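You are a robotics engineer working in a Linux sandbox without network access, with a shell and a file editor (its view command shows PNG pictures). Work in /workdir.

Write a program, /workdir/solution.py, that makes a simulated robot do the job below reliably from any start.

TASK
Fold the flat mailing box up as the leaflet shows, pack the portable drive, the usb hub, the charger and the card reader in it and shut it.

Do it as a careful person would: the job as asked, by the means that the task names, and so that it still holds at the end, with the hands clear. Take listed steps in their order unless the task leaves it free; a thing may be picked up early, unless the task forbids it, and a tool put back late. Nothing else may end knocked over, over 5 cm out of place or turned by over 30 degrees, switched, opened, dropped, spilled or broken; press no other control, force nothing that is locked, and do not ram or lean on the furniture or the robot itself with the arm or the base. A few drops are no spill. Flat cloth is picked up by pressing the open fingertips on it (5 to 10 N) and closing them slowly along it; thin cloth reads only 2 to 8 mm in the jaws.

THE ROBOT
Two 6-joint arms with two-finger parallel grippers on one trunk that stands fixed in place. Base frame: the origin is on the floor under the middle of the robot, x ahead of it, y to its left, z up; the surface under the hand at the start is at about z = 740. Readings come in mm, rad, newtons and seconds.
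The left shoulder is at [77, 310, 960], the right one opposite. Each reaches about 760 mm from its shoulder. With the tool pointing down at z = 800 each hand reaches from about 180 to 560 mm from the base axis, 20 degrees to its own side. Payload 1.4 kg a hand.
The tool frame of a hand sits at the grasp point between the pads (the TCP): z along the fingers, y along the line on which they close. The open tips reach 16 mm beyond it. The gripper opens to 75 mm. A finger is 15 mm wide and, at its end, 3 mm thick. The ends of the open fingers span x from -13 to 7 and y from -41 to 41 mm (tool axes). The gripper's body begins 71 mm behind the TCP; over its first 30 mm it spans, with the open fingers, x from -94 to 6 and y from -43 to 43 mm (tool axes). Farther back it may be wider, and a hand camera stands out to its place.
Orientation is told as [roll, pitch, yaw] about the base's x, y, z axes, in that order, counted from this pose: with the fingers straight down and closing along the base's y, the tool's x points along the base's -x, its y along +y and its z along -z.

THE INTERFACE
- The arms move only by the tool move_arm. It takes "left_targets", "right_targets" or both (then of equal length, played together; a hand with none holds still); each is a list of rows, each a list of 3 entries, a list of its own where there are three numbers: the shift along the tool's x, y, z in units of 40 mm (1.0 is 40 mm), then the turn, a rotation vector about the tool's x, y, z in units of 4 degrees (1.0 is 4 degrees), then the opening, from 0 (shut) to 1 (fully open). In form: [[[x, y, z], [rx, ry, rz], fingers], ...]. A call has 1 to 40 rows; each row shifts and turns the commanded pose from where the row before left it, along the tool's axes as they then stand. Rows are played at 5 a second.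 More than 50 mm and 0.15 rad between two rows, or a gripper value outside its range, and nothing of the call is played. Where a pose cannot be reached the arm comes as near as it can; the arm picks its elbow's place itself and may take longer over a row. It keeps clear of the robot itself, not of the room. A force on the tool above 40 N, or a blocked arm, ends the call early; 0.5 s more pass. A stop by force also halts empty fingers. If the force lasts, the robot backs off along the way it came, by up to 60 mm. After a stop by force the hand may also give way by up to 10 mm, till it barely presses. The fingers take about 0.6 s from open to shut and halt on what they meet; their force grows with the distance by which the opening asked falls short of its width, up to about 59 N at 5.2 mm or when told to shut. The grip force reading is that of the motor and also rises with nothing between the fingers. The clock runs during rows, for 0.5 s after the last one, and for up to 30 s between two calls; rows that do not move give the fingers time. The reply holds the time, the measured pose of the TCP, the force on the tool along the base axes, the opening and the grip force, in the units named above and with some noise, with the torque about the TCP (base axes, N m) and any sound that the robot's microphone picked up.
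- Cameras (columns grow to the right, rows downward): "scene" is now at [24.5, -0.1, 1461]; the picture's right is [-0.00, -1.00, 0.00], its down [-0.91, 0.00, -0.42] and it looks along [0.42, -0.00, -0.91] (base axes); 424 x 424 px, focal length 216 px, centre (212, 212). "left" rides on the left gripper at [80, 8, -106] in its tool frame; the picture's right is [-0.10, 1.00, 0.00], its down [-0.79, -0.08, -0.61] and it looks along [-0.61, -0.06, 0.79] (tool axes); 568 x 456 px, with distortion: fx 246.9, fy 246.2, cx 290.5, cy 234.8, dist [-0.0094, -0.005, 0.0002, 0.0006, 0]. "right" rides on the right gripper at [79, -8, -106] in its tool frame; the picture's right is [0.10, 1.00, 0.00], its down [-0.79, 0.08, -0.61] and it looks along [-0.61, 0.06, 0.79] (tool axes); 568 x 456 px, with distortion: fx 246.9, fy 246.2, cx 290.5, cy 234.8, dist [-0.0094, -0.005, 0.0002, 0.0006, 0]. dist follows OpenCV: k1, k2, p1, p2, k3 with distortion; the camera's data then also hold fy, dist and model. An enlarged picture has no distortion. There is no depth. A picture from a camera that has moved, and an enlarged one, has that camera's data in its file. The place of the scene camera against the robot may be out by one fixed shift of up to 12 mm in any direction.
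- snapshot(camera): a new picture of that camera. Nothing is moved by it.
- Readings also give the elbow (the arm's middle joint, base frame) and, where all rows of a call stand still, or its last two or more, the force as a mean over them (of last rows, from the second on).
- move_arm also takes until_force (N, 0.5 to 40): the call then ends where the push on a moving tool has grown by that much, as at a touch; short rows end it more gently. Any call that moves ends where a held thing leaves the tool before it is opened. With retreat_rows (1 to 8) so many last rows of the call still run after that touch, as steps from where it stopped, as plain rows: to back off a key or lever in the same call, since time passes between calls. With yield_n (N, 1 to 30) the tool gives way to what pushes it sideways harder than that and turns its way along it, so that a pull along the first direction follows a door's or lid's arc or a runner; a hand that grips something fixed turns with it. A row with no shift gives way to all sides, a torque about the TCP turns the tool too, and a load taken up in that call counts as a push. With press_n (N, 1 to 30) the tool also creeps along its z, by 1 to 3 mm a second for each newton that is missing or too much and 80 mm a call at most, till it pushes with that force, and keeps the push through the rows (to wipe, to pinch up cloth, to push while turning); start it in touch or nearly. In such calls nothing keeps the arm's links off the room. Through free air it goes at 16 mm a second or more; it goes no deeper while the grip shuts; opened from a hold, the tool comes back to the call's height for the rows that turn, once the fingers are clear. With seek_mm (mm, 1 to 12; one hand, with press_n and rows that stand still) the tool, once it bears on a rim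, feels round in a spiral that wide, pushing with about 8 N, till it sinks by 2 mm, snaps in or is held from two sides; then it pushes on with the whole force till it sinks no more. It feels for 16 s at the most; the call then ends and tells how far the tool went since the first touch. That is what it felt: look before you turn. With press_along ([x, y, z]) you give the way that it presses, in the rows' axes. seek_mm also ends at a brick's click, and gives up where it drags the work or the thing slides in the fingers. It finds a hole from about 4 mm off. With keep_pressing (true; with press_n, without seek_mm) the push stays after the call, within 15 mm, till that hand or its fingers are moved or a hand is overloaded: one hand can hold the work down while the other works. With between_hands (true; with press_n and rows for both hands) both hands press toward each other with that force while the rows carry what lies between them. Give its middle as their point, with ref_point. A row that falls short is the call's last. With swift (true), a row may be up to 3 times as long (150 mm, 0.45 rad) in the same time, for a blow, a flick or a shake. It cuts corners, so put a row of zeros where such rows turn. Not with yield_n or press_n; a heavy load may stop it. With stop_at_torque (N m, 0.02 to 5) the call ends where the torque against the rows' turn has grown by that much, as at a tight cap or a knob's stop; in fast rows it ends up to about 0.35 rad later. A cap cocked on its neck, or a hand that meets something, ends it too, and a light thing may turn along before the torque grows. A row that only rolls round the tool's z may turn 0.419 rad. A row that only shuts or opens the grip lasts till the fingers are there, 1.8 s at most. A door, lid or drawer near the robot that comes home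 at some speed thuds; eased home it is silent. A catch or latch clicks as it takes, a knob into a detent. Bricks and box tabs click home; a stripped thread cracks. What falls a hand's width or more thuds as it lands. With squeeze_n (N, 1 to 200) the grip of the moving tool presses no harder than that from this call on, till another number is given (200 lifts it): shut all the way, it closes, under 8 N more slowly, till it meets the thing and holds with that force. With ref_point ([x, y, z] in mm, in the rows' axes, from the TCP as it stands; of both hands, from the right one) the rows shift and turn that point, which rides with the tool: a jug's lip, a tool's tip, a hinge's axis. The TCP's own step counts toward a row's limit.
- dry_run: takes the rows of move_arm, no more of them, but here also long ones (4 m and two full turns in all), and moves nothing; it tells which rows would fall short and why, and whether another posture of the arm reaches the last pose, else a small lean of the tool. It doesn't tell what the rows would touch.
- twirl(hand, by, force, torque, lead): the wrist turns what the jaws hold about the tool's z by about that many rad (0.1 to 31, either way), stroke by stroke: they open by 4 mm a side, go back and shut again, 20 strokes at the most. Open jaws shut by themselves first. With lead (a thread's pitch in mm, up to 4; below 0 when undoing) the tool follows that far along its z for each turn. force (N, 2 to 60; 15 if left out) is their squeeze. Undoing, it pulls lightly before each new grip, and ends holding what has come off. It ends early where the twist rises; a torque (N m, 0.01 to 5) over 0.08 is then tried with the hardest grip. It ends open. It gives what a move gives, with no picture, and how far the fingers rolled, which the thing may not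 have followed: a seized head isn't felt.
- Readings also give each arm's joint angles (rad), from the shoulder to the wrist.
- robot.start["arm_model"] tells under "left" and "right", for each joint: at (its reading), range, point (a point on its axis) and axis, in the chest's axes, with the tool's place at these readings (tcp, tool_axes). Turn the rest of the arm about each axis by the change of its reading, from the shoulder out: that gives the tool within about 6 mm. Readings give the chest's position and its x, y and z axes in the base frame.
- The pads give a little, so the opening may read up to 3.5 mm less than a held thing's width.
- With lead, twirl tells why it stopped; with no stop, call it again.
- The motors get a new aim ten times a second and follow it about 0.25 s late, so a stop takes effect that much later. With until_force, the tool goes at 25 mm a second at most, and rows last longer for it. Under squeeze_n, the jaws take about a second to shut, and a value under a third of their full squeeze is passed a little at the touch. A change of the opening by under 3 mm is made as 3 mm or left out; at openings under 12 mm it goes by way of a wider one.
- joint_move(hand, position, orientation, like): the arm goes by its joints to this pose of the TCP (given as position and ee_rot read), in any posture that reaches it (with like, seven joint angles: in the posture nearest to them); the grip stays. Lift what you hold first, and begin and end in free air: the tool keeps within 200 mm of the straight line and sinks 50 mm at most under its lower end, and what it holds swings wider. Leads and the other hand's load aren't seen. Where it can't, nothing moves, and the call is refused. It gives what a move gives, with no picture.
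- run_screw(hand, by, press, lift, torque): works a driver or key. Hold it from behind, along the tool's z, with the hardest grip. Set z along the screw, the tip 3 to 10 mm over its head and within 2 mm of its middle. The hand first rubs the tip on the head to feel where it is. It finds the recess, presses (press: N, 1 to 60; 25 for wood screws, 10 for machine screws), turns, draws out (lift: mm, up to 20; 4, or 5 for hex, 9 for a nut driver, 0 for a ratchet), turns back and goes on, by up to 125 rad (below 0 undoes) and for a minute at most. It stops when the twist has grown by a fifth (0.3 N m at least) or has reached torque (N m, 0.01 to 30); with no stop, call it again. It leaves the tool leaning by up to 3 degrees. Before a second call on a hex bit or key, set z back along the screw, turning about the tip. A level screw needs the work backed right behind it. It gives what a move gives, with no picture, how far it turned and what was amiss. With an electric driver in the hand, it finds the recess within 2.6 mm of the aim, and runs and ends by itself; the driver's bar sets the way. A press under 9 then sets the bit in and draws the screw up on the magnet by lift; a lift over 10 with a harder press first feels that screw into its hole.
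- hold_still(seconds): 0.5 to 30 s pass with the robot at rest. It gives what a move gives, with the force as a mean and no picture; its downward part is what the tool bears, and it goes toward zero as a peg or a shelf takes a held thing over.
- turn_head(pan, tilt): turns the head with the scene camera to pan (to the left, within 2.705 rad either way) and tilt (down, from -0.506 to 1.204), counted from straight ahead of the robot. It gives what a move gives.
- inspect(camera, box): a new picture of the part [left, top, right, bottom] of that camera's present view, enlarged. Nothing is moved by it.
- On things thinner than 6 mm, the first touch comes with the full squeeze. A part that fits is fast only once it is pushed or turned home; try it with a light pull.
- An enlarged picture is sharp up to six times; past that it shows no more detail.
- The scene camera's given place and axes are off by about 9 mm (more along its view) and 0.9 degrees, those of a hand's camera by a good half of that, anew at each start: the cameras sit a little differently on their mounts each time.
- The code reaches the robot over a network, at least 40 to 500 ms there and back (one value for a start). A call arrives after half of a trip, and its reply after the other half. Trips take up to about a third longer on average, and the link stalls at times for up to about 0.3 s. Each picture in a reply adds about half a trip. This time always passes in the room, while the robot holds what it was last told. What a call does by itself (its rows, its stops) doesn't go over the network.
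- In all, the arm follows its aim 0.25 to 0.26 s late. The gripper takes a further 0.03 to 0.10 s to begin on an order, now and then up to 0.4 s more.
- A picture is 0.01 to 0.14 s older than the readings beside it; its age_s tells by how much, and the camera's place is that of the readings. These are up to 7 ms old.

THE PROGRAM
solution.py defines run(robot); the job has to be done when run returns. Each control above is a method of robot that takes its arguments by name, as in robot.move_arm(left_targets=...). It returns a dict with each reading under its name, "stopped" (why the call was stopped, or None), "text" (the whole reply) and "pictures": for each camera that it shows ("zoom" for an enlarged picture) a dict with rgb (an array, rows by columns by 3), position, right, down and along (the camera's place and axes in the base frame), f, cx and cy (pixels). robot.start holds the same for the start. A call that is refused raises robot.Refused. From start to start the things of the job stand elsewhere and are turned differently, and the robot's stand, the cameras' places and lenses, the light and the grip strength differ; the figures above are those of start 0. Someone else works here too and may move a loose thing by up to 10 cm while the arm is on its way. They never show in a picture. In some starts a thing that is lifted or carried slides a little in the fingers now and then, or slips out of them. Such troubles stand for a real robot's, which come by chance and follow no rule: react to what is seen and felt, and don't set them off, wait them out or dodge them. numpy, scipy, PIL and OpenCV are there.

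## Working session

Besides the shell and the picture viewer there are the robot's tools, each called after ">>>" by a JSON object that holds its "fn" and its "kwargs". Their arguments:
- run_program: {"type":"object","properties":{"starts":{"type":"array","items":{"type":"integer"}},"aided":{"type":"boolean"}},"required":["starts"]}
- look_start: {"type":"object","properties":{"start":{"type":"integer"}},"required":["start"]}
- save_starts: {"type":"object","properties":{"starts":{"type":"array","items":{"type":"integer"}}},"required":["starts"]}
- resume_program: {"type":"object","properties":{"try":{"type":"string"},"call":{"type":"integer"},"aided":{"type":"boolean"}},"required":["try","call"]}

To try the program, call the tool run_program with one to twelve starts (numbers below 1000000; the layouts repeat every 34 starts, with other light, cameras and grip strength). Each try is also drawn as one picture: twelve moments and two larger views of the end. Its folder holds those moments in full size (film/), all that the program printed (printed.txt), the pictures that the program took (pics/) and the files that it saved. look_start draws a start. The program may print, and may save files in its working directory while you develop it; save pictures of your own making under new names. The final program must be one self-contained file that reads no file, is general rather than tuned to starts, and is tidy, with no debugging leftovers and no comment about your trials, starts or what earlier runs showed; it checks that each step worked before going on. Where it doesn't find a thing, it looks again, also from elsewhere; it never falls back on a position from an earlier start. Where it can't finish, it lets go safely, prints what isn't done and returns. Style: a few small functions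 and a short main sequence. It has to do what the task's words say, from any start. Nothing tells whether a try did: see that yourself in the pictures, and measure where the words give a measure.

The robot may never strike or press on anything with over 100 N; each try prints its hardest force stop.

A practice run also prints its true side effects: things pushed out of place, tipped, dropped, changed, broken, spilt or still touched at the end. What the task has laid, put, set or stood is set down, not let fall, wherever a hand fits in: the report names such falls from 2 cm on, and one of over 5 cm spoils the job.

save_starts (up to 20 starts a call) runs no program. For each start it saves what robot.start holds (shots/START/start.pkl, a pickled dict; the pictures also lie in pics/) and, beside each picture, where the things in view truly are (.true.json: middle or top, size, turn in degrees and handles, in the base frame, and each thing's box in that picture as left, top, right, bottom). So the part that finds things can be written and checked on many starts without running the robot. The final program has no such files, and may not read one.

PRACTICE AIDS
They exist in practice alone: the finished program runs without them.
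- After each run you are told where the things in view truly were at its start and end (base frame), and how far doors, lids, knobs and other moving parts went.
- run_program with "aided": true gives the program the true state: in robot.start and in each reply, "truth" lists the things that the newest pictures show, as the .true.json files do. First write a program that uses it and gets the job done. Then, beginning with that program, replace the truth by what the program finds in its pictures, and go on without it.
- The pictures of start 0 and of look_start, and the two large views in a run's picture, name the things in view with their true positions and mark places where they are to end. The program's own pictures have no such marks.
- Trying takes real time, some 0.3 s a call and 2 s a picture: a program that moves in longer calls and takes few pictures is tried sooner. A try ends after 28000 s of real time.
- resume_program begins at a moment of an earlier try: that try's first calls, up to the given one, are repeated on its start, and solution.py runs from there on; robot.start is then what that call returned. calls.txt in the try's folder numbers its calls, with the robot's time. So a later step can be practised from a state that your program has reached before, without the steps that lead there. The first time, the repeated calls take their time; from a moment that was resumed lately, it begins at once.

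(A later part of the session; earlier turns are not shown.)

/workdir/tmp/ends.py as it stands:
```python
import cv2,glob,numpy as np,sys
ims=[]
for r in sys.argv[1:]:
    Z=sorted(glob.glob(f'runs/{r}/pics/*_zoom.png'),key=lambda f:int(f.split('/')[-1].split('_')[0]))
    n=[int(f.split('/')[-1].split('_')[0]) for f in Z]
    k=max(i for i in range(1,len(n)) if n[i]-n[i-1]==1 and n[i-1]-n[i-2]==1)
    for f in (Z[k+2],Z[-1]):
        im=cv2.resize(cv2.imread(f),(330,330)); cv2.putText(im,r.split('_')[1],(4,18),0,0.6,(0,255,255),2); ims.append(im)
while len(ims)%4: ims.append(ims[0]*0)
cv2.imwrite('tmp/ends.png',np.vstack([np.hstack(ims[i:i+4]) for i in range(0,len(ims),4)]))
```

View /workdir/tmp/ends.png

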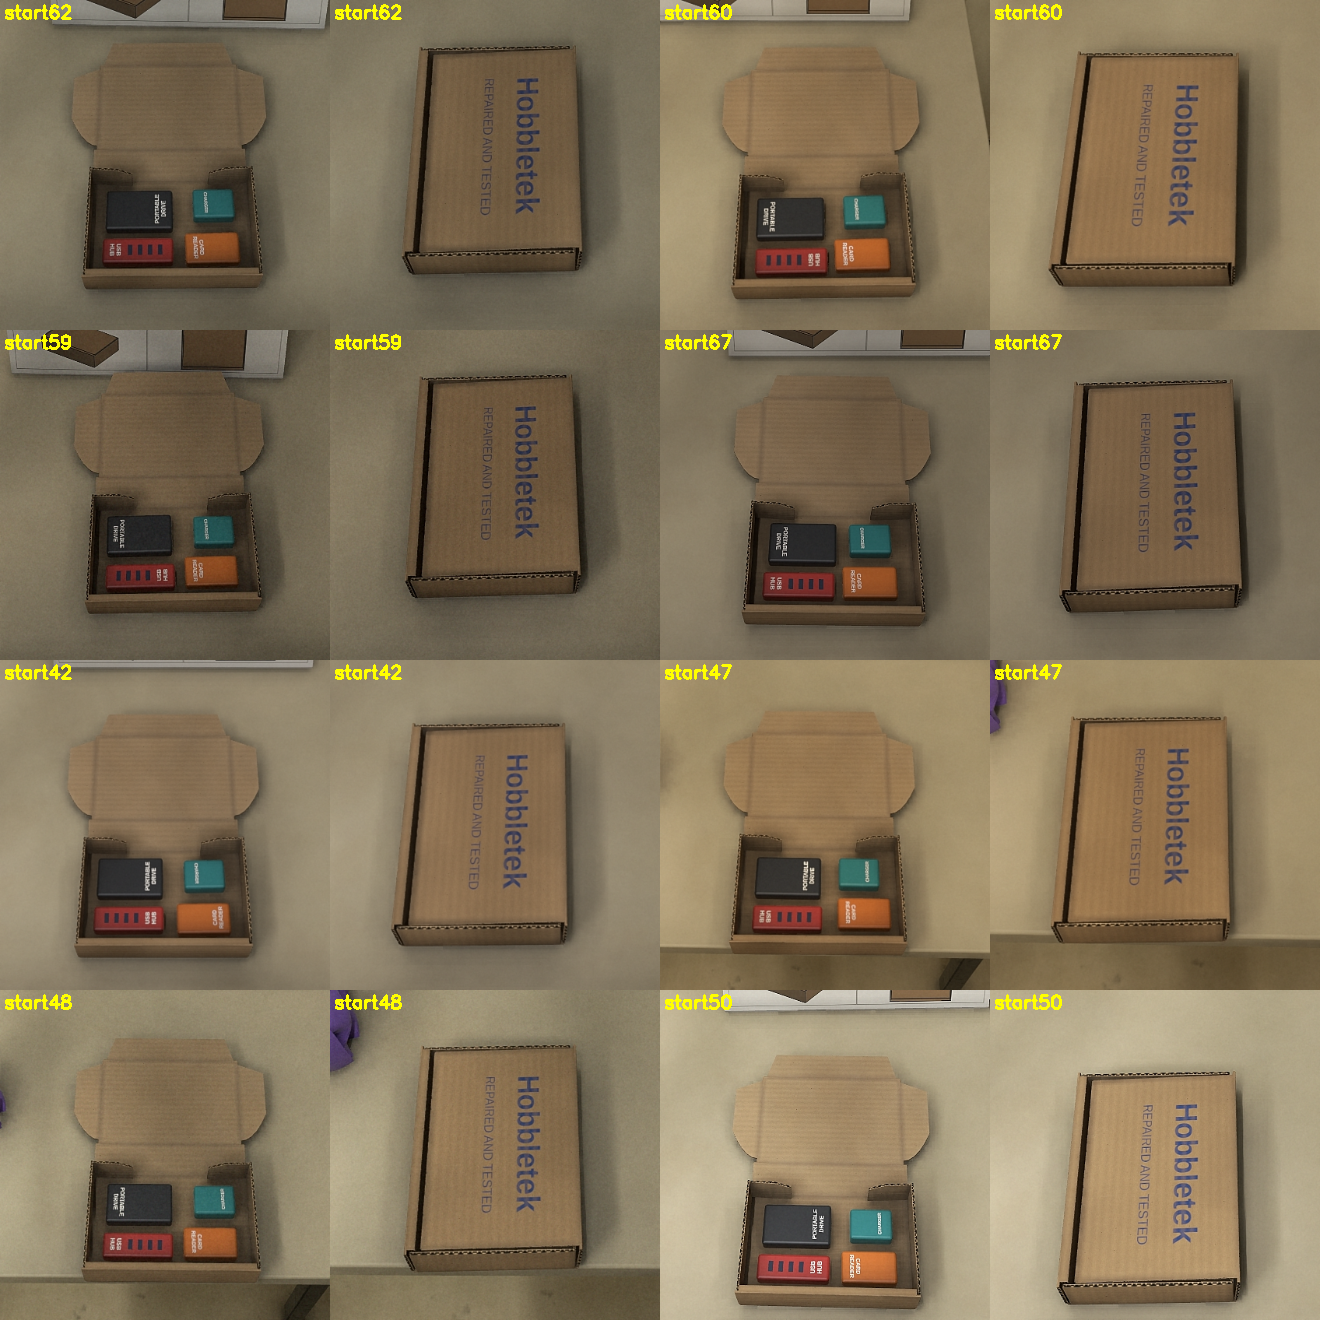

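>>> {"fn": "run_program", "kwargs": {"starts": [68,73,78,79,49,53,55,58]}}

```text
start 68: the program ran to its end; ended at 636 s after 481 calls; force stops 1, the hardest at 40 N; side effects: none; picture: runs/128_start68/film.png
truly, at the start (base frame, mm): flat mailing box middle [350.0, -32.0, 741.0], turned -90.0 degrees; portable drive middle [295.0, 263.0, 748.0], turned -107.0 degrees; flat mailing box inside top [352.0, -32.0, 743.0], turned -90.0 degrees; usb hub middle [529.0, 177.0, 749.0], turned -27.0 degrees; charger middle [278.0, -281.0, 750.0], turned 28.0 degrees; card reader middle [498.0, -258.0, 748.0], turned -143.0 degrees; flat mailing box left side middle [351.0, 92.0, 741.0], turned to 0.0 degrees (shut 90.0, open 0.0); flat mailing box left front ear middle [254.0, 92.0, 741.0], turned to -0.0 degrees (shut 90.0, open 0.0); flat mailing box right side middle [350.0, -156.0, 741.0], turned to 0.0 degrees (shut 90.0, open 0.0); flat mailing box right front ear middle [253.0, -156.0, 741.0], turned to -0.0 degrees (shut 90.0, open 0.0); flat mailing box left back ear middle [444.0, 92.0, 741.0], turned to 0.0 degrees (shut 90.0, open 0.0); flat mailing box front wall middle [256.0, -32.0, 741.0], turned to -0.0 degrees (shut 90.0, open 0.0); flat mailing box wall top middle [230.0, -32.0, 741.0], turned to -0.0 degrees (shut 90.0, open 0.0); flat mailing box right back ear middle [444.0, -156.0, 741.0], turned to 0.0 degrees (shut 90.0, open 0.0); flat mailing box inner wall middle [205.0, -32.0, 741.0], turned to 0.0 degrees (shut 90.0, open 0.0); flat mailing box back wall middle [445.0, -32.0, 741.0], turned to -0.0 degrees (shut 90.0, open 0.0)
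truly, at the end (base frame, mm): flat mailing box middle [347.0, -43.0, 741.0], turned -92.0 degrees; portable drive middle [295.0, 263.0, 748.0], turned -107.0 degrees; flat mailing box inside top [349.0, -43.0, 743.0], turned -92.0 degrees; usb hub middle [529.0, 177.0, 749.0], turned -27.0 degrees; charger middle [278.0, -281.0, 750.0], turned 28.0 degrees; card reader middle [498.0, -258.0, 748.0], turned -143.0 degrees; key brush middle [245.0, 445.0, 781.0], turned -90.0 degrees; air bulb middle [245.0, 385.0, 784.0], turned -90.0 degrees; lens pen middle [245.0, 505.0, 773.0], turned -90.0 degrees; purple cloth middle [446.0, 296.0, 760.0], its own corners [[392.0, 222.0, 742.0], [460.0, 269.0, 741.0], [571.0, 291.0, 741.0], [341.0, 377.0, 741.0]], 31% lying open; flat mailing box right side middle [344.0, -152.0, 763.0], turned to 71.1 degrees (shut 90.0, open 0.0); kit tray middle [426.0, 540.0, 753.0], turned -90.0 degrees; flat mailing box right front ear middle [272.0, -123.0, 772.0], turned to 80.1 degrees (shut 90.0, open 0.0); flat mailing box right back ear middle [412.0, -130.0, 771.0], turned to 91.9 degrees (shut 90.0, open 0.0); flat mailing box inner wall middle [246.0, -40.0, 776.0], turned to 64.2 degrees (shut 90.0, open 0.0); flat mailing box wall top middle [231.0, -40.0, 757.0], turned to 55.0 degrees (shut 90.0, open 0.0)
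truly, parts that move: flat mailing box left side turns from 90 (shut) to 0 (open) degrees: 0 at the start, 0 to 160.5 on the way, 84.2 at the end; flat mailing box left front ear turns from 90 (shut) to 0 (open) degrees: -0 at the start, -72.7 to 155.9 on the way, 80.4 at the end; flat mailing box right side turns from 90 (shut) to 0 (open) degrees: 0 at the start, 0 to 150.6 on the way, 71.1 at the end; flat mailing box right front ear turns from 90 (shut) to 0 (open) degrees: -0 at the start, -39 to 154 on the way, 80.1 at the end; flat mailing box left back ear turns from 90 (shut) to 0 (open) degrees: 0 at the start, -72.7 to 172.1 on the way, 92.4 at the end; flat mailing box front wall turns from 90 (shut) to 0 (open) degrees: -0 at the start, -0 to 100.3 on the way, 15.9 at the end; flat mailing box wall top turns from 90 (shut) to 0 (open) degrees: -0 at the start, -0 to 97.7 on the way, 55 at the end; flat mailing box right back ear turns from 90 (shut) to 0 (open) degrees: 0 at the start, -39 to 172.1 on the way, 91.9 at the end
rolling the inner wall over: stopped in row 2 (left hand): the force on the tool passed its limit at 40 N (the readings are from after the stop); the commanded pose is now the measured one
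rolling the inner wall over: the right hand is not where it should be
rolling the inner wall over: the right hand is not where it should be
rolling the inner wall over: the right hand is not where it should be
Gave up at: rolling the inner wall over. Not done: folding the tray, packing the devices, shutting the box.

start 73: the program ran to its end; ended at 1022 s after 592 calls; force stops 0; side effects: none; picture: runs/128_start73/film.png
truly, at the start (base frame, mm): flat mailing box middle [388.0, -51.0, 741.0], turned -98.0 degrees; portable drive middle [416.0, 201.0, 748.0], turned -176.0 degrees; flat mailing box inside top [389.0, -51.0, 743.0], turned -98.0 degrees; usb hub middle [665.0, 155.0, 749.0], turned -63.0 degrees; charger middle [440.0, -249.0, 750.0], turned 108.0 degrees; card reader middle [304.0, -256.0, 748.0], turned 10.0 degrees; key brush middle [295.0, 495.0, 781.0], turned -90.0 degrees; air bulb middle [295.0, 435.0, 784.0], turned -90.0 degrees; lens pen middle [295.0, 555.0, 773.0], turned -90.0 degrees; flat mailing box right side middle [371.0, -174.0, 741.0], turned to 0.0 degrees (shut 90.0, open 0.0); flat mailing box right front ear middle [276.0, -161.0, 741.0], turned to -0.0 degrees (shut 90.0, open 0.0); flat mailing box right back ear middle [464.0, -186.0, 741.0], turned to 0.0 degrees (shut 90.0, open 0.0); purple cloth middle [496.0, 346.0, 760.0], its own corners [[442.0, 272.0, 742.0], [510.0, 319.0, 741.0], [621.0, 341.0, 741.0], [391.0, 427.0, 741.0]], 31% lying open; flat mailing box front wall middle [294.0, -39.0, 741.0], turned to -0.0 degrees (shut 90.0, open 0.0); flat mailing box wall top middle [269.0, -35.0, 741.0], turned to -0.0 degrees (shut 90.0, open 0.0); flat mailing box inner wall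 middle [243.0, -32.0, 741.0], turned to -0.0 degrees (shut 90.0, open 0.0)
truly, at the end (base frame, mm): flat mailing box middle [379.0, 83.0, 741.0], turned -179.0 degrees; flat mailing box inside top [379.0, 81.0, 743.0], turned -179.0 degrees; usb hub middle [420.0, 115.0, 752.0], turned 92.0 degrees; air bulb middle [295.0, 435.0, 784.0], turned -90.0 degrees; key brush middle [295.0, 495.0, 781.0], turned -90.0 degrees; lens pen middle [295.0, 555.0, 773.0], turned -90.0 degrees; flat mailing box wall top middle [378.0, 152.0, 787.0], turned to 88.4 degrees (shut 90.0, open 0.0); purple cloth middle [496.0, 346.0, 760.0], its own corners [[442.0, 272.0, 742.0], [510.0, 319.0, 741.0], [621.0, 341.0, 741.0], [391.0, 427.0, 741.0]], 31% lying open; flat mailing box front wall middle [378.0, 155.0, 764.0], turned to 89.4 degrees (shut 90.0, open 0.0); flat mailing box inner wall middle [378.0, 148.0, 765.0], turned to 90.7 degrees (shut 90.0, open 0.0); flat mailing box lid flap middle [378.0, 143.0, 762.0], turned to 84.4 degrees (shut 90.0, open 0.0); flat mailing box right side middle [278.0, 81.0, 764.0], turned to 89.7 degrees (shut 90.0, open 0.0); flat mailing box right lid wing middle [283.0, 76.0, 766.0], turned to 93.6 degrees (shut 90.0, open 0.0); flat mailing box lid middle [379.0, 76.0, 783.0], turned to 95.2 degrees (shut 90.0, open 0.0); supply tester middle [220.0, -710.0, 751.0], turned -176.0 degrees; kit tray middle [476.0, 590.0, 753.0], turned -90.0 degrees
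truly, parts that move: flat mailing box right side turns from 90 (shut) to 0 (open) degrees: 0 at the start, 0 to 156.3 on the way, 89.7 at the end; flat mailing box right front ear turns from 90 (shut) to 0 (open) degrees: -0 at the start, -59.3 to 150 on the way, 89.6 at the end; flat mailing box right back ear turns from 90 (shut) to 0 (open) degrees: 0 at the start, -59.2 to 172.1 on the way, 89.4 at the end; flat mailing box front wall turns from 90 (shut) to 0 (open) degrees: -0 at the start, -0 to 96.6 on the way, 89.4 at the end; flat mailing box wall top turns from 90 (shut) to 0 (open) degrees: -0 at the start, -0 to 98.5 on the way, 88.4 at the end; flat mailing box inner wall turns from 90 (shut) to 0 (open) degrees: -0 at the start, -0 to 114.3 on the way, 90.7 at the end; flat mailing box left front ear turns from 90 (shut) to 0 (open) degrees: -0 at the start, -37.6 to 153.1 on the way, 89.6 at the end; flat mailing box left side turns from 90 (shut) to 0 (open) degrees: 0 at the start, 0 to 150.1 on the way, 91.5 at the end
The box is folded, packed and shut.

start 78: the program ran to its end; ended at 1070 s after 904 calls; force stops 0; side effects: none; picture: runs/128_start78/film.png
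truly, at the start (base frame, mm): flat mailing box middle [342.0, -123.0, 741.0], turned -63.0 degrees; portable drive middle [321.0, 105.0, 748.0], turned 22.0 degrees; flat mailing box inside top [344.0, -122.0, 743.0], turned -63.0 degrees; usb hub middle [197.0, 65.0, 749.0], turned -1.0 degrees; charger middle [240.0, -370.0, 750.0], turned -116.0 degrees; card reader middle [490.0, -347.0, 748.0], turned 153.0 degrees; flat mailing box left side middle [286.0, -12.0, 741.0], turned to 0.0 degrees (shut 90.0, open 0.0); flat mailing box right front ear middle [313.0, -277.0, 741.0], turned to -0.0 degrees (shut 90.0, open 0.0); flat mailing box left front ear middle [200.0, -56.0, 741.0], turned to -0.0 degrees (shut 90.0, open 0.0); flat mailing box left back ear middle [370.0, 30.0, 741.0], turned to 0.0 degrees (shut 90.0, open 0.0); flat mailing box right side middle [399.0, -233.0, 741.0], turned to 0.0 degrees (shut 90.0, open 0.0); flat mailing box front wall middle [259.0, -165.0, 741.0], turned to -0.0 degrees (shut 90.0, open 0.0); flat mailing box back wall middle [426.0, -80.0, 741.0], turned to -0.0 degrees (shut 90.0, open 0.0); flat mailing box wall top middle [235.0, -177.0, 741.0], turned to -0.0 degrees (shut 90.0, open 0.0); flat mailing box inner wall middle [213.0, -189.0, 741.0], turned to 0.0 degrees (shut 90.0, open 0.0); flat mailing box left lid wing middle [456.0, 64.0, 741.0], turned to 0.0 degrees (shut 90.0, open 0.0)
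truly, at the end (base frame, mm): flat mailing box middle [381.0, 72.0, 741.0], turned -178.0 degrees; flat mailing box inside top [381.0, 70.0, 743.0], turned -178.0 degrees; usb hub middle [421.0, 105.0, 752.0], turned -89.0 degrees; key brush middle [195.0, 395.0, 781.0], turned -90.0 degrees; lens pen middle [195.0, 455.0, 773.0], turned -90.0 degrees; air bulb middle [195.0, 335.0, 784.0], turned -90.0 degrees; kit tray middle [376.0, 490.0, 753.0], turned -90.0 degrees; purple cloth middle [396.0, 246.0, 760.0], its own corners [[342.0, 172.0, 742.0], [410.0, 220.0, 741.0], [521.0, 241.0, 741.0], [290.0, 328.0, 741.0]], 31% lying open; flat mailing box wall top middle [379.0, 140.0, 787.0], turned to 90.0 degrees (shut 90.0, open 0.0); flat mailing box front wall middle [379.0, 144.0, 764.0], turned to 89.4 degrees (shut 90.0, open 0.0); flat mailing box inner wall middle [379.0, 136.0, 764.0], turned to 89.1 degrees (shut 90.0, open 0.0); flat mailing box lid flap middle [379.0, 132.0, 763.0], turned to 84.6 degrees (shut 90.0, open 0.0); flat mailing box right side middle [280.0, 68.0, 764.0], turned to 89.7 degrees (shut 90.0, open 0.0); flat mailing box right lid wing middle [286.0, 64.0, 767.0], turned to 93.7 degrees (shut 90.0, open 0.0); flat mailing box lid middle [382.0, 65.0, 784.0], turned to 94.9 degrees (shut 90.0, open 0.0); flat mailing box left lid wing middle [477.0, 70.0, 767.0], turned to 93.9 degrees (shut 90.0, open 0.0)
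truly, parts that move: flat mailing box left side turns from 90 (shut) to 0 (open) degrees: 0 at the start, 0 to 151.7 on the way, 91.5 at the end; flat mailing box right front ear turns from 90 (shut) to 0 (open) degrees: -0 at the start, -36.6 to 150.6 on the way, 89.6 at the end; flat mailing box left front ear turns from 90 (shut) to 0 (open) degrees: -0 at the start, -43.3 to 153.4 on the way, 89.6 at the end; flat mailing box left back ear turns from 90 (shut) to 0 (open) degrees: 0 at the start, -43.3 to 172.1 on the way, 89.5 at the end; flat mailing box right side turns from 90 (shut) to 0 (open) degrees: 0 at the start, 0 to 149.8 on the way, 89.7 at the end; flat mailing box front wall turns from 90 (shut) to 0 (open) degrees: -0 at the start, -0 to 103.2 on the way, 89.4 at the end; flat mailing box back wall turns from 90 (shut) to 0 (open) degrees: -0 at the start, -0.9 to 90.6 on the way, 87.4 at the end; flat mailing box wall top turns from 90 (shut) to 0 (open) degrees: -0 at the start, -0 to 98.5 on the way, 90 at the end
moving the usb hub: it is not where it was
moving the usb hub: it is not where it was
folding the side walls up: a pose was out of reach
The box is folded, packed and shut.

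start 79: the program ran to its end; ended at 1054 s after 679 calls; force stops 0; side effects: none; picture: runs/128_start79/film.png
truly, at the start (base frame, mm): flat mailing box middle [454.0, 2.0, 741.0], turned -116.0 degrees; portable drive middle [349.0, 231.0, 748.0], turned 13.0 degrees; flat mailing box inside top [455.0, 1.0, 743.0], turned -116.0 degrees; usb hub middle [572.0, 215.0, 749.0], turned 73.0 degrees; charger middle [327.0, -245.0, 750.0], turned -93.0 degrees; card reader middle [476.0, -279.0, 748.0], turned -88.0 degrees; key brush middle [295.0, 495.0, 781.0], turned -90.0 degrees; air bulb middle [295.0, 435.0, 784.0], turned -90.0 degrees; lens pen middle [295.0, 555.0, 773.0], turned -90.0 degrees; flat mailing box right side middle [399.0, -110.0, 741.0], turned to -0.0 degrees (shut 90.0, open 0.0); flat mailing box right front ear middle [312.0, -67.0, 741.0], turned to -0.0 degrees (shut 90.0, open 0.0); flat mailing box right back ear middle [483.0, -151.0, 742.0], turned to 0.0 degrees (shut 90.0, open 0.0); flat mailing box right lid wing middle [571.0, -183.0, 742.0], turned to 0.0 degrees (shut 90.0, open 0.0); flat mailing box front wall middle [369.0, 43.0, 741.0], turned to 0.0 degrees (shut 90.0, open 0.0); flat mailing box back wall middle [539.0, -40.0, 742.0], turned to 0.0 degrees (shut 90.0, open 0.0); flat mailing box wall top middle [346.0, 55.0, 741.0], turned to 0.0 degrees (shut 90.0, open 0.0)
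truly, at the end (base frame, mm): flat mailing box middle [396.0, 68.0, 741.0], turned -179.0 degrees; portable drive middle [435.0, 46.0, 751.0], turned -89.0 degrees; flat mailing box inside top [396.0, 67.0, 743.0], turned -179.0 degrees; usb hub middle [434.0, 102.0, 752.0], turned -90.0 degrees; air bulb middle [295.0, 435.0, 784.0], turned -90.0 degrees; key brush middle [295.0, 495.0, 781.0], turned -90.0 degrees; lens pen middle [295.0, 555.0, 773.0], turned -90.0 degrees; purple cloth middle [496.0, 346.0, 760.0], its own corners [[442.0, 272.0, 742.0], [510.0, 319.0, 741.0], [621.0, 341.0, 741.0], [391.0, 427.0, 741.0]], 31% lying open; flat mailing box wall top middle [395.0, 137.0, 787.0], turned to 88.9 degrees (shut 90.0, open 0.0); flat mailing box front wall middle [395.0, 140.0, 764.0], turned to 89.4 degrees (shut 90.0, open 0.0); flat mailing box inner wall middle [395.0, 133.0, 765.0], turned to 90.2 degrees (shut 90.0, open 0.0); flat mailing box lid flap middle [395.0, 128.0, 762.0], turned to 84.3 degrees (shut 90.0, open 0.0); flat mailing box right side middle [295.0, 67.0, 764.0], turned to 89.7 degrees (shut 90.0, open 0.0); flat mailing box right lid wing middle [300.0, 62.0, 766.0], turned to 93.4 degrees (shut 90.0, open 0.0); kit tray middle [476.0, 590.0, 753.0], turned -90.0 degrees; supply tester middle [220.0, -710.0, 751.0], turned -176.0 degrees
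truly, parts that move: flat mailing box right side turns from 90 (shut) to 0 (open) degrees: -0 at the start, -0 to 146.9 on the way, 89.7 at the end; flat mailing box right front ear turns from 90 (shut) to 0 (open) degrees: -0 at the start, -27.3 to 158.6 on the way, 89.6 at the end; flat mailing box right back ear turns from 90 (shut) to 0 (open) degrees: 0 at the start, -27.3 to 172 on the way, 89.5 at the end; flat mailing box right lid wing turns from 90 (shut) to 0 (open) degrees: 0 at the start, 0 to 172 on the way, 93.4 at the end; flat mailing box front wall turns from 90 (shut) to 0 (open) degrees: 0 at the start, 0 to 105.7 on the way, 89.4 at the end; flat mailing box back wall turns from 90 (shut) to 0 (open) degrees: 0 at the start, -1.3 to 90.6 on the way, 87.5 at the end; flat mailing box wall top turns from 90 (shut) to 0 (open) degrees: 0 at the start, 0 to 97.2 on the way, 88.9 at the end; flat mailing box left front ear turns from 90 (shut) to 0 (open) degrees: 0 at the start, -32.5 to 153.2 on the way, 89.6 at the end
folding the tuck flap: stopped in row 5 (left hand): the arm was blocked (hand on something outside); the commanded pose is now the measured one
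The box is folded, packed and shut.

start 49: the program ran to its end; ended at 936 s after 665 calls; force stops 0; side effects: none; picture: runs/128_start49/film.png
truly, at the start (base frame, mm): flat mailing box middle [317.0, 21.0, 741.0], turned -103.0 degrees; portable drive middle [298.0, 230.0, 748.0], turned 75.0 degrees; flat mailing box inside top [318.0, 21.0, 743.0], turned -103.0 degrees; usb hub middle [450.0, 219.0, 749.0], turned 99.0 degrees; charger middle [370.0, -261.0, 750.0], turned 59.0 degrees; card reader middle [460.0, -225.0, 748.0], turned 5.0 degrees; flat mailing box left side middle [345.0, 142.0, 741.0], turned to 0.0 degrees (shut 90.0, open 0.0); flat mailing box left back ear middle [436.0, 120.0, 741.0], turned to 0.0 degrees (shut 90.0, open 0.0); flat mailing box left front ear middle [251.0, 164.0, 741.0], turned to -0.0 degrees (shut 90.0, open 0.0); flat mailing box right side middle [288.0, -100.0, 741.0], turned to 0.0 degrees (shut 90.0, open 0.0); purple cloth middle [396.0, 346.0, 760.0], its own corners [[342.0, 272.0, 742.0], [410.0, 319.0, 741.0], [521.0, 341.0, 741.0], [291.0, 427.0, 741.0]], 31% lying open; flat mailing box right back ear middle [379.0, -121.0, 741.0], turned to 0.0 degrees (shut 90.0, open 0.0); flat mailing box back wall middle [408.0, -1.0, 741.0], turned to -0.0 degrees (shut 90.0, open 0.0); flat mailing box front wall middle [225.0, 43.0, 741.0], turned to -0.0 degrees (shut 90.0, open 0.0); flat mailing box left lid wing middle [524.0, 89.0, 741.0], turned to 0.0 degrees (shut 90.0, open 0.0); flat mailing box right front ear middle [194.0, -77.0, 741.0], turned to -0.0 degrees (shut 90.0, open 0.0)
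truly, at the end (base frame, mm): flat mailing box middle [379.0, 81.0, 741.0], turned -179.0 degrees; portable drive middle [416.0, 59.0, 751.0], turned -89.0 degrees; flat mailing box inside top [379.0, 80.0, 743.0], turned -179.0 degrees; usb hub middle [418.0, 113.0, 752.0], turned -88.0 degrees; air bulb middle [195.0, 435.0, 784.0], turned -90.0 degrees; key brush middle [195.0, 495.0, 781.0], turned -90.0 degrees; purple cloth middle [396.0, 346.0, 760.0], its own corners [[342.0, 272.0, 742.0], [410.0, 319.0, 741.0], [521.0, 341.0, 741.0], [291.0, 427.0, 741.0]], 31% lying open; lens pen middle [195.0, 555.0, 773.0], turned -90.0 degrees; flat mailing box wall top middle [377.0, 150.0, 787.0], turned to 88.9 degrees (shut 90.0, open 0.0); kit tray middle [376.0, 590.0, 753.0], turned -90.0 degrees; flat mailing box front wall middle [377.0, 153.0, 764.0], turned to 89.4 degrees (shut 90.0, open 0.0); flat mailing box inner wall middle [377.0, 146.0, 765.0], turned to 90.2 degrees (shut 90.0, open 0.0); flat mailing box lid flap middle [377.0, 142.0, 762.0], turned to 84.4 degrees (shut 90.0, open 0.0); flat mailing box right side middle [277.0, 79.0, 764.0], turned to 89.7 degrees (shut 90.0, open 0.0); flat mailing box right lid wing middle [283.0, 74.0, 766.0], turned to 93.6 degrees (shut 90.0, open 0.0); flat mailing box lid middle [379.0, 74.0, 784.0], turned to 95.1 degrees (shut 90.0, open 0.0)
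truly, parts that move: flat mailing box left side turns from 90 (shut) to 0 (open) degrees: 0 at the start, 0 to 150.9 on the way, 91.5 at the end; flat mailing box left back ear turns from 90 (shut) to 0 (open) degrees: 0 at the start, -40.3 to 172 on the way, 91.8 at the end; flat mailing box left front ear turns from 90 (shut) to 0 (open) degrees: -0 at the start, -40.4 to 157.3 on the way, 89.6 at the end; flat mailing box right side turns from 90 (shut) to 0 (open) degrees: 0 at the start, 0 to 157.8 on the way, 89.7 at the end; flat mailing box right back ear turns from 90 (shut) to 0 (open) degrees: 0 at the start, -64.5 to 172.1 on the way, 89.4 at the end; flat mailing box back wall turns from 90 (shut) to 0 (open) degrees: -0 at the start, -1.4 to 90.6 on the way, 87.4 at the end; flat mailing box front wall turns from 90 (shut) to 0 (open) degrees: -0 at the start, -0 to 98.9 on the way, 89.4 at the end; flat mailing box left lid wing turns from 90 (shut) to 0 (open) degrees: 0 at the start, 0 to 172 on the way, 93.9 at the end
The box is folded, packed and shut.

start 53: the program ran to its end; ended at 891 s after 697 calls; force stops 0; side effects: none; picture: runs/128_start53/film.png
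truly, at the start (base frame, mm): flat mailing box middle [327.0, -24.0, 741.0], turned -90.0 degrees; portable drive middle [318.0, 226.0, 748.0], turned -85.0 degrees; flat mailing box inside top [329.0, -24.0, 743.0], turned -90.0 degrees; usb hub middle [558.0, 197.0, 749.0], turned 109.0 degrees; charger middle [281.0, -231.0, 750.0], turned -24.0 degrees; card reader middle [452.0, -226.0, 748.0], turned 157.0 degrees; flat mailing box right side middle [328.0, -148.0, 741.0], turned to 0.0 degrees (shut 90.0, open 0.0); flat mailing box right back ear middle [422.0, -147.0, 741.0], turned to 0.0 degrees (shut 90.0, open 0.0); flat mailing box right front ear middle [231.0, -149.0, 741.0], turned to -0.0 degrees (shut 90.0, open 0.0); flat mailing box left front ear middle [230.0, 99.0, 741.0], turned to -0.0 degrees (shut 90.0, open 0.0); flat mailing box left side middle [327.0, 100.0, 741.0], turned to 0.0 degrees (shut 90.0, open 0.0); flat mailing box back wall middle [422.0, -24.0, 741.0], turned to -0.0 degrees (shut 90.0, open 0.0); flat mailing box right lid wing middle [514.0, -137.0, 741.0], turned to 0.0 degrees (shut 90.0, open 0.0); flat mailing box front wall middle [233.0, -25.0, 741.0], turned to -0.0 degrees (shut 90.0, open 0.0); flat mailing box wall top middle [207.0, -25.0, 741.0], turned to -0.0 degrees (shut 90.0, open 0.0); flat mailing box inner wall middle [182.0, -25.0, 741.0], turned to 0.0 degrees (shut 90.0, open 0.0)
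truly, at the end (base frame, mm): flat mailing box middle [380.0, 82.0, 741.0], turned -178.0 degrees; flat mailing box inside top [380.0, 80.0, 743.0], turned -178.0 degrees; usb hub middle [420.0, 113.0, 752.0], turned -88.0 degrees; air bulb middle [195.0, 435.0, 784.0], turned -90.0 degrees; key brush middle [195.0, 495.0, 781.0], turned -90.0 degrees; purple cloth middle [396.0, 346.0, 760.0], its own corners [[342.0, 272.0, 742.0], [410.0, 319.0, 741.0], [521.0, 341.0, 741.0], [291.0, 427.0, 741.0]], 31% lying open; lens pen middle [195.0, 555.0, 773.0], turned -90.0 degrees; flat mailing box wall top middle [378.0, 151.0, 787.0], turned to 89.6 degrees (shut 90.0, open 0.0); flat mailing box front wall middle [378.0, 154.0, 764.0], turned to 89.4 degrees (shut 90.0, open 0.0); kit tray middle [376.0, 590.0, 753.0], turned -90.0 degrees; flat mailing box inner wall middle [378.0, 147.0, 764.0], turned to 89.5 degrees (shut 90.0, open 0.0); flat mailing box lid flap middle [378.0, 142.0, 762.0], turned to 84.4 degrees (shut 90.0, open 0.0); flat mailing box right side middle [278.0, 79.0, 764.0], turned to 89.7 degrees (shut 90.0, open 0.0); flat mailing box right lid wing middle [284.0, 75.0, 766.0], turned to 93.3 degrees (shut 90.0, open 0.0); flat mailing box lid middle [380.0, 75.0, 784.0], turned to 95.1 degrees (shut 90.0, open 0.0); supply tester middle [120.0, -710.0, 751.0], turned -176.0 degrees
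truly, parts that move: flat mailing box right side turns from 90 (shut) to 0 (open) degrees: 0 at the start, 0 to 153.1 on the way, 89.7 at the end; flat mailing box right back ear turns from 90 (shut) to 0 (open) degrees: 0 at the start, -47.7 to 172 on the way, 89.4 at the end; flat mailing box right front ear turns from 90 (shut) to 0 (open) degrees: -0 at the start, -47.7 to 151 on the way, 89.6 at the end; flat mailing box left front ear turns from 90 (shut) to 0 (open) degrees: -0 at the start, -40.3 to 153.8 on the way, 89.6 at the end; flat mailing box left side turns from 90 (shut) to 0 (open) degrees: 0 at the start, 0 to 150.9 on the way, 91.5 at the end; flat mailing box back wall turns from 90 (shut) to 0 (open) degrees: -0 at the start, -1.4 to 90.6 on the way, 87.4 at the end; flat mailing box right lid wing turns from 90 (shut) to 0 (open) degrees: 0 at the start, 0 to 172 on the way, 93.3 at the end; flat mailing box front wall turns from 90 (shut) to 0 (open) degrees: -0 at the start, -0 to 103 on the way, 89.4 at the end
The box is folded, packed and shut.

start 55: the program ran to its end; ended at 1213 s after 720 calls; force stops 0; side effects: none; picture: runs/128_start55/film.png
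truly, at the start (base frame, mm): flat mailing box middle [427.0, -141.0, 741.0], turned -88.0 degrees; portable drive middle [333.0, 118.0, 748.0], turned 126.0 degrees; flat mailing box inside top [429.0, -141.0, 743.0], turned -88.0 degrees; usb hub middle [578.0, 64.0, 749.0], turned -133.0 degrees; charger middle [338.0, -340.0, 750.0], turned -126.0 degrees; card reader middle [465.0, -350.0, 748.0], turned -97.0 degrees; flat mailing box left front ear middle [326.0, -20.0, 741.0], turned to -0.0 degrees (shut 90.0, open 0.0); flat mailing box left side middle [423.0, -17.0, 741.0], turned to 0.0 degrees (shut 90.0, open 0.0); flat mailing box right front ear middle [334.0, -268.0, 741.0], turned to -0.0 degrees (shut 90.0, open 0.0); flat mailing box inner wall middle [281.0, -145.0, 741.0], turned to 0.0 degrees (shut 90.0, open 0.0); flat mailing box wall top middle [307.0, -145.0, 741.0], turned to -0.0 degrees (shut 90.0, open 0.0); flat mailing box front wall middle [333.0, -144.0, 741.0], turned to -0.0 degrees (shut 90.0, open 0.0); flat mailing box right side middle [431.0, -265.0, 741.0], turned to 0.0 degrees (shut 90.0, open 0.0); flat mailing box left back ear middle [517.0, -14.0, 741.0], turned to 0.0 degrees (shut 90.0, open 0.0); air bulb middle [295.0, 335.0, 784.0], turned -90.0 degrees; purple cloth middle [496.0, 246.0, 760.0], its own corners [[442.0, 172.0, 742.0], [510.0, 220.0, 741.0], [621.0, 241.0, 741.0], [390.0, 328.0, 741.0]], 31% lying open
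truly, at the end (base frame, mm): flat mailing box middle [386.0, 77.0, 741.0], turned -178.0 degrees; portable drive middle [428.0, 53.0, 751.0], turned 92.0 degrees; flat mailing box inside top [386.0, 76.0, 743.0], turned -178.0 degrees; usb hub middle [421.0, 110.0, 752.0], turned 91.0 degrees; charger middle [333.0, 49.0, 753.0], turned 92.0 degrees; card reader middle [335.0, 104.0, 751.0], turned 92.0 degrees; key brush middle [295.0, 395.0, 781.0], turned -90.0 degrees; air bulb middle [295.0, 335.0, 784.0], turned -90.0 degrees; lens pen middle [295.0, 455.0, 773.0], turned -90.0 degrees; flat mailing box wall top middle [384.0, 146.0, 787.0], turned to 90.0 degrees (shut 90.0, open 0.0); flat mailing box front wall middle [384.0, 149.0, 764.0], turned to 89.4 degrees (shut 90.0, open 0.0); flat mailing box inner wall middle [384.0, 142.0, 764.0], turned to 89.1 degrees (shut 90.0, open 0.0); flat mailing box lid flap middle [384.0, 137.0, 766.0], turned to 85.9 degrees (shut 90.0, open 0.0); kit tray middle [476.0, 490.0, 753.0], turned -90.0 degrees; purple cloth middle [497.0, 243.0, 759.0], its own corners [[437.0, 169.0, 742.0], [509.0, 213.0, 741.0], [629.0, 247.0, 741.0], [390.0, 325.0, 741.0]], 32% lying open; flat mailing box right side middle [284.0, 75.0, 764.0], turned to 89.7 degrees (shut 90.0, open 0.0)
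truly, parts that move: flat mailing box left front ear turns from 90 (shut) to 0 (open) degrees: -0 at the start, -36.8 to 156.8 on the way, 89.6 at the end; flat mailing box left side turns from 90 (shut) to 0 (open) degrees: 0 at the start, 0 to 149.9 on the way, 91.4 at the end; flat mailing box right front ear turns from 90 (shut) to 0 (open) degrees: -0 at the start, -37 to 150.9 on the way, 89.6 at the end; flat mailing box inner wall turns from 90 (shut) to 0 (open) degrees: 0 at the start, 0 to 111.9 on the way, 89.1 at the end; flat mailing box wall top turns from 90 (shut) to 0 (open) degrees: -0 at the start, -0 to 97.9 on the way, 90 at the end; flat mailing box front wall turns from 90 (shut) to 0 (open) degrees: -0 at the start, -0 to 102.4 on the way, 89.4 at the end; flat mailing box right side turns from 90 (shut) to 0 (open) degrees: 0 at the start, 0 to 149.9 on the way, 89.7 at the end; flat mailing box left back ear turns from 90 (shut) to 0 (open) degrees: 0 at the start, -36.8 to 172.1 on the way, 90.3 at the end
shutting the lid: stopped in row 8 (left hand): the held thing left the tool; the commanded pose is now the measured one
The box is folded, packed and shut.

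start 58: the program ran to its end; ended at 954 s after 592 calls; force stops 0; side effects: none; picture: runs/128_start58/film.png
truly, at the start (base frame, mm): flat mailing box middle [476.0, -10.0, 741.0], turned -92.0 degrees; portable drive middle [374.0, 193.0, 748.0], turned -95.0 degrees; flat mailing box inside top [478.0, -10.0, 743.0], turned -92.0 degrees; usb hub middle [577.0, 198.0, 749.0], turned 13.0 degrees; charger middle [350.0, -266.0, 750.0], turned -161.0 degrees; card reader middle [481.0, -263.0, 748.0], turned 177.0 degrees; flat mailing box left front ear middle [383.0, 117.0, 741.0], turned to -0.0 degrees (shut 90.0, open 0.0); flat mailing box right front ear middle [376.0, -131.0, 741.0], turned to -0.0 degrees (shut 90.0, open 0.0); flat mailing box inner wall middle [331.0, -6.0, 741.0], turned to 0.0 degrees (shut 90.0, open 0.0); flat mailing box wall top middle [356.0, -7.0, 741.0], turned to -0.0 degrees (shut 90.0, open 0.0); flat mailing box front wall middle [382.0, -7.0, 741.0], turned to -0.0 degrees (shut 90.0, open 0.0); flat mailing box left side middle [480.0, 114.0, 741.0], turned to 0.0 degrees (shut 90.0, open 0.0); flat mailing box right side middle [473.0, -134.0, 741.0], turned to 0.0 degrees (shut 90.0, open 0.0); flat mailing box right back ear middle [567.0, -136.0, 741.0], turned to 0.0 degrees (shut 90.0, open 0.0); flat mailing box left back ear middle [573.0, 112.0, 741.0], turned to 0.0 degrees (shut 90.0, open 0.0); flat mailing box back wall middle [571.0, -12.0, 741.0], turned to -0.0 degrees (shut 90.0, open 0.0)
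truly, at the end (base frame, mm): flat mailing box middle [381.0, 72.0, 741.0], turned -179.0 degrees; portable drive middle [421.0, 50.0, 751.0], turned 92.0 degrees; flat mailing box inside top [381.0, 70.0, 743.0], turned -179.0 degrees; usb hub middle [422.0, 105.0, 752.0], turned -89.0 degrees; charger middle [328.0, 41.0, 753.0], turned 92.0 degrees; air bulb middle [345.0, 435.0, 784.0], turned -90.0 degrees; key brush middle [345.0, 495.0, 781.0], turned -90.0 degrees; lens pen middle [345.0, 555.0, 773.0], turned -90.0 degrees; flat mailing box wall top middle [380.0, 141.0, 787.0], turned to 89.1 degrees (shut 90.0, open 0.0); flat mailing box front wall middle [380.0, 144.0, 764.0], turned to 89.4 degrees (shut 90.0, open 0.0); flat mailing box inner wall middle [380.0, 137.0, 765.0], turned to 90.0 degrees (shut 90.0, open 0.0); flat mailing box lid flap middle [380.0, 132.0, 762.0], turned to 84.3 degrees (shut 90.0, open 0.0); purple cloth middle [546.0, 346.0, 760.0], its own corners [[492.0, 272.0, 742.0], [560.0, 320.0, 741.0], [671.0, 341.0, 741.0], [440.0, 428.0, 741.0]], 31% lying open; flat mailing box right side middle [280.0, 70.0, 764.0], turned to 89.7 degrees (shut 90.0, open 0.0); flat mailing box right lid wing middle [285.0, 65.0, 766.0], turned to 92.6 degrees (shut 90.0, open 0.0); supply tester middle [270.0, -710.0, 751.0], turned -176.0 degrees
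truly, parts that move: flat mailing box left front ear turns from 90 (shut) to 0 (open) degrees: -0 at the start, -37.2 to 159.1 on the way, 89.6 at the end; flat mailing box right front ear turns from 90 (shut) to 0 (open) degrees: -0 at the start, -34.8 to 155.2 on the way, 89.6 at the end; flat mailing box inner wall turns from 90 (shut) to 0 (open) degrees: 0 at the start, 0 to 112.3 on the way, 90 at the end; flat mailing box wall top turns from 90 (shut) to 0 (open) degrees: -0 at the start, -0 to 98.5 on the way, 89.1 at the end; flat mailing box front wall turns from 90 (shut) to 0 (open) degrees: -0 at the start, -0 to 101.4 on the way, 89.4 at the end; flat mailing box left side turns from 90 (shut) to 0 (open) degrees: 0 at the start, 0 to 150 on the way, 91.5 at the end; flat mailing box right side turns from 90 (shut) to 0 (open) degrees: 0 at the start, 0 to 149.5 on the way, 89.7 at the end; flat mailing box right back ear turns from 90 (shut) to 0 (open) degrees: 0 at the start, -34.7 to 172 on the way, 89.4 at the end
The box is folded, packed and shut.
```

```bash
cd /workdir; python3 tmp/ends.py 128_start{73,78,79,49,53,55,58}; python3 - <<'EOF'
import cv2,glob,numpy as np
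Z=sorted(glob.glob('runs/128_start68/pics/*_zoom.png'),key=lambda f:int(f.split('/')[-1].split('_')[0]))[-6:]
ims=[]
for f in Z:
    im=cv2.resize(cv2.imread(f),(400,400)); cv2.putText(im,f.split('/')[-1],(4,18),0,0.6,(0,255,255),2); ims.append(im)
cv2.imwrite('tmp/f68.png',np.vstack([np.hstack(ims[:3]),np.hstack(ims[3:])]))
EOF
tail -125 runs/128_start68/calls.txt | tr '\n' ';' | sed 's/ s move_arm//g'
```

```text
357 439.0;358 442.2;359 442.2 s inspect;360 445.7;361 446.8;362 448.8;363 453.2;364 454.1;365 455.7;366 457.7;367 459.1;368 460.3;369 461.4;370 462.7;371 463.6;372 464.6;373 467.0;374 468.8;375 470.2;376 471.4;377 472.4;378 473.1;379 473.9;380 474.7;381 477.1;382 478.9;383 480.3;384 481.4;385 482.4;386 483.4;387 484.4;388 485.2;389 486.0;390 486.9;391 487.7;392 488.5;393 489.3;394 492.1;395 493.1;396 494.1;397 495.0;398 496.8;399 497.7;400 498.5 s joint_move;401 500.0;402 502.2;403 503.2;404 504.0 s joint_move;405 507.8;406 507.9 s inspect;407 511.4;408 512.4;409 514.4;410 518.4;411 519.3;412 520.5;413 522.1;414 524.3;415 525.9;416 527.3;417 528.5;418 530.4;419 532.0;420 533.4;421 534.6;422 536.0;423 538.8;424 541.0;425 542.0;426 542.8 s joint_move;427 544.6;428 545.6;429 546.4 s joint_move;430 550.2;431 550.2 s inspect;432 554.1;433 555.1;434 557.1;435 561.3;436 562.2;437 563.4;438 566.0;439 568.0;440 569.6;441 571.0;442 573.0;443 574.5;444 575.9;445 577.1;446 578.5;447 581.3;448 583.5;449 584.5;450 585.2 s joint_move;451 587.0;452 588.0;453 588.8 s joint_move;454 592.6;455 592.7 s inspect;456 596.2;457 597.2;458 599.2;459 603.4;460 604.4;461 605.5;462 608.0;463 610.0;464 611.6;465 613.8;466 615.7;467 617.3;468 618.7;469 620.1;470 621.7;471 623.9;472 624.8;473 625.6 s joint_move;474 627.4;475 628.4;476 629.2 s joint_move;477 633.0;478 633.0 s inspect;479 634.2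 s joint_move;480 635.0 s joint_move;481 635.8;
```

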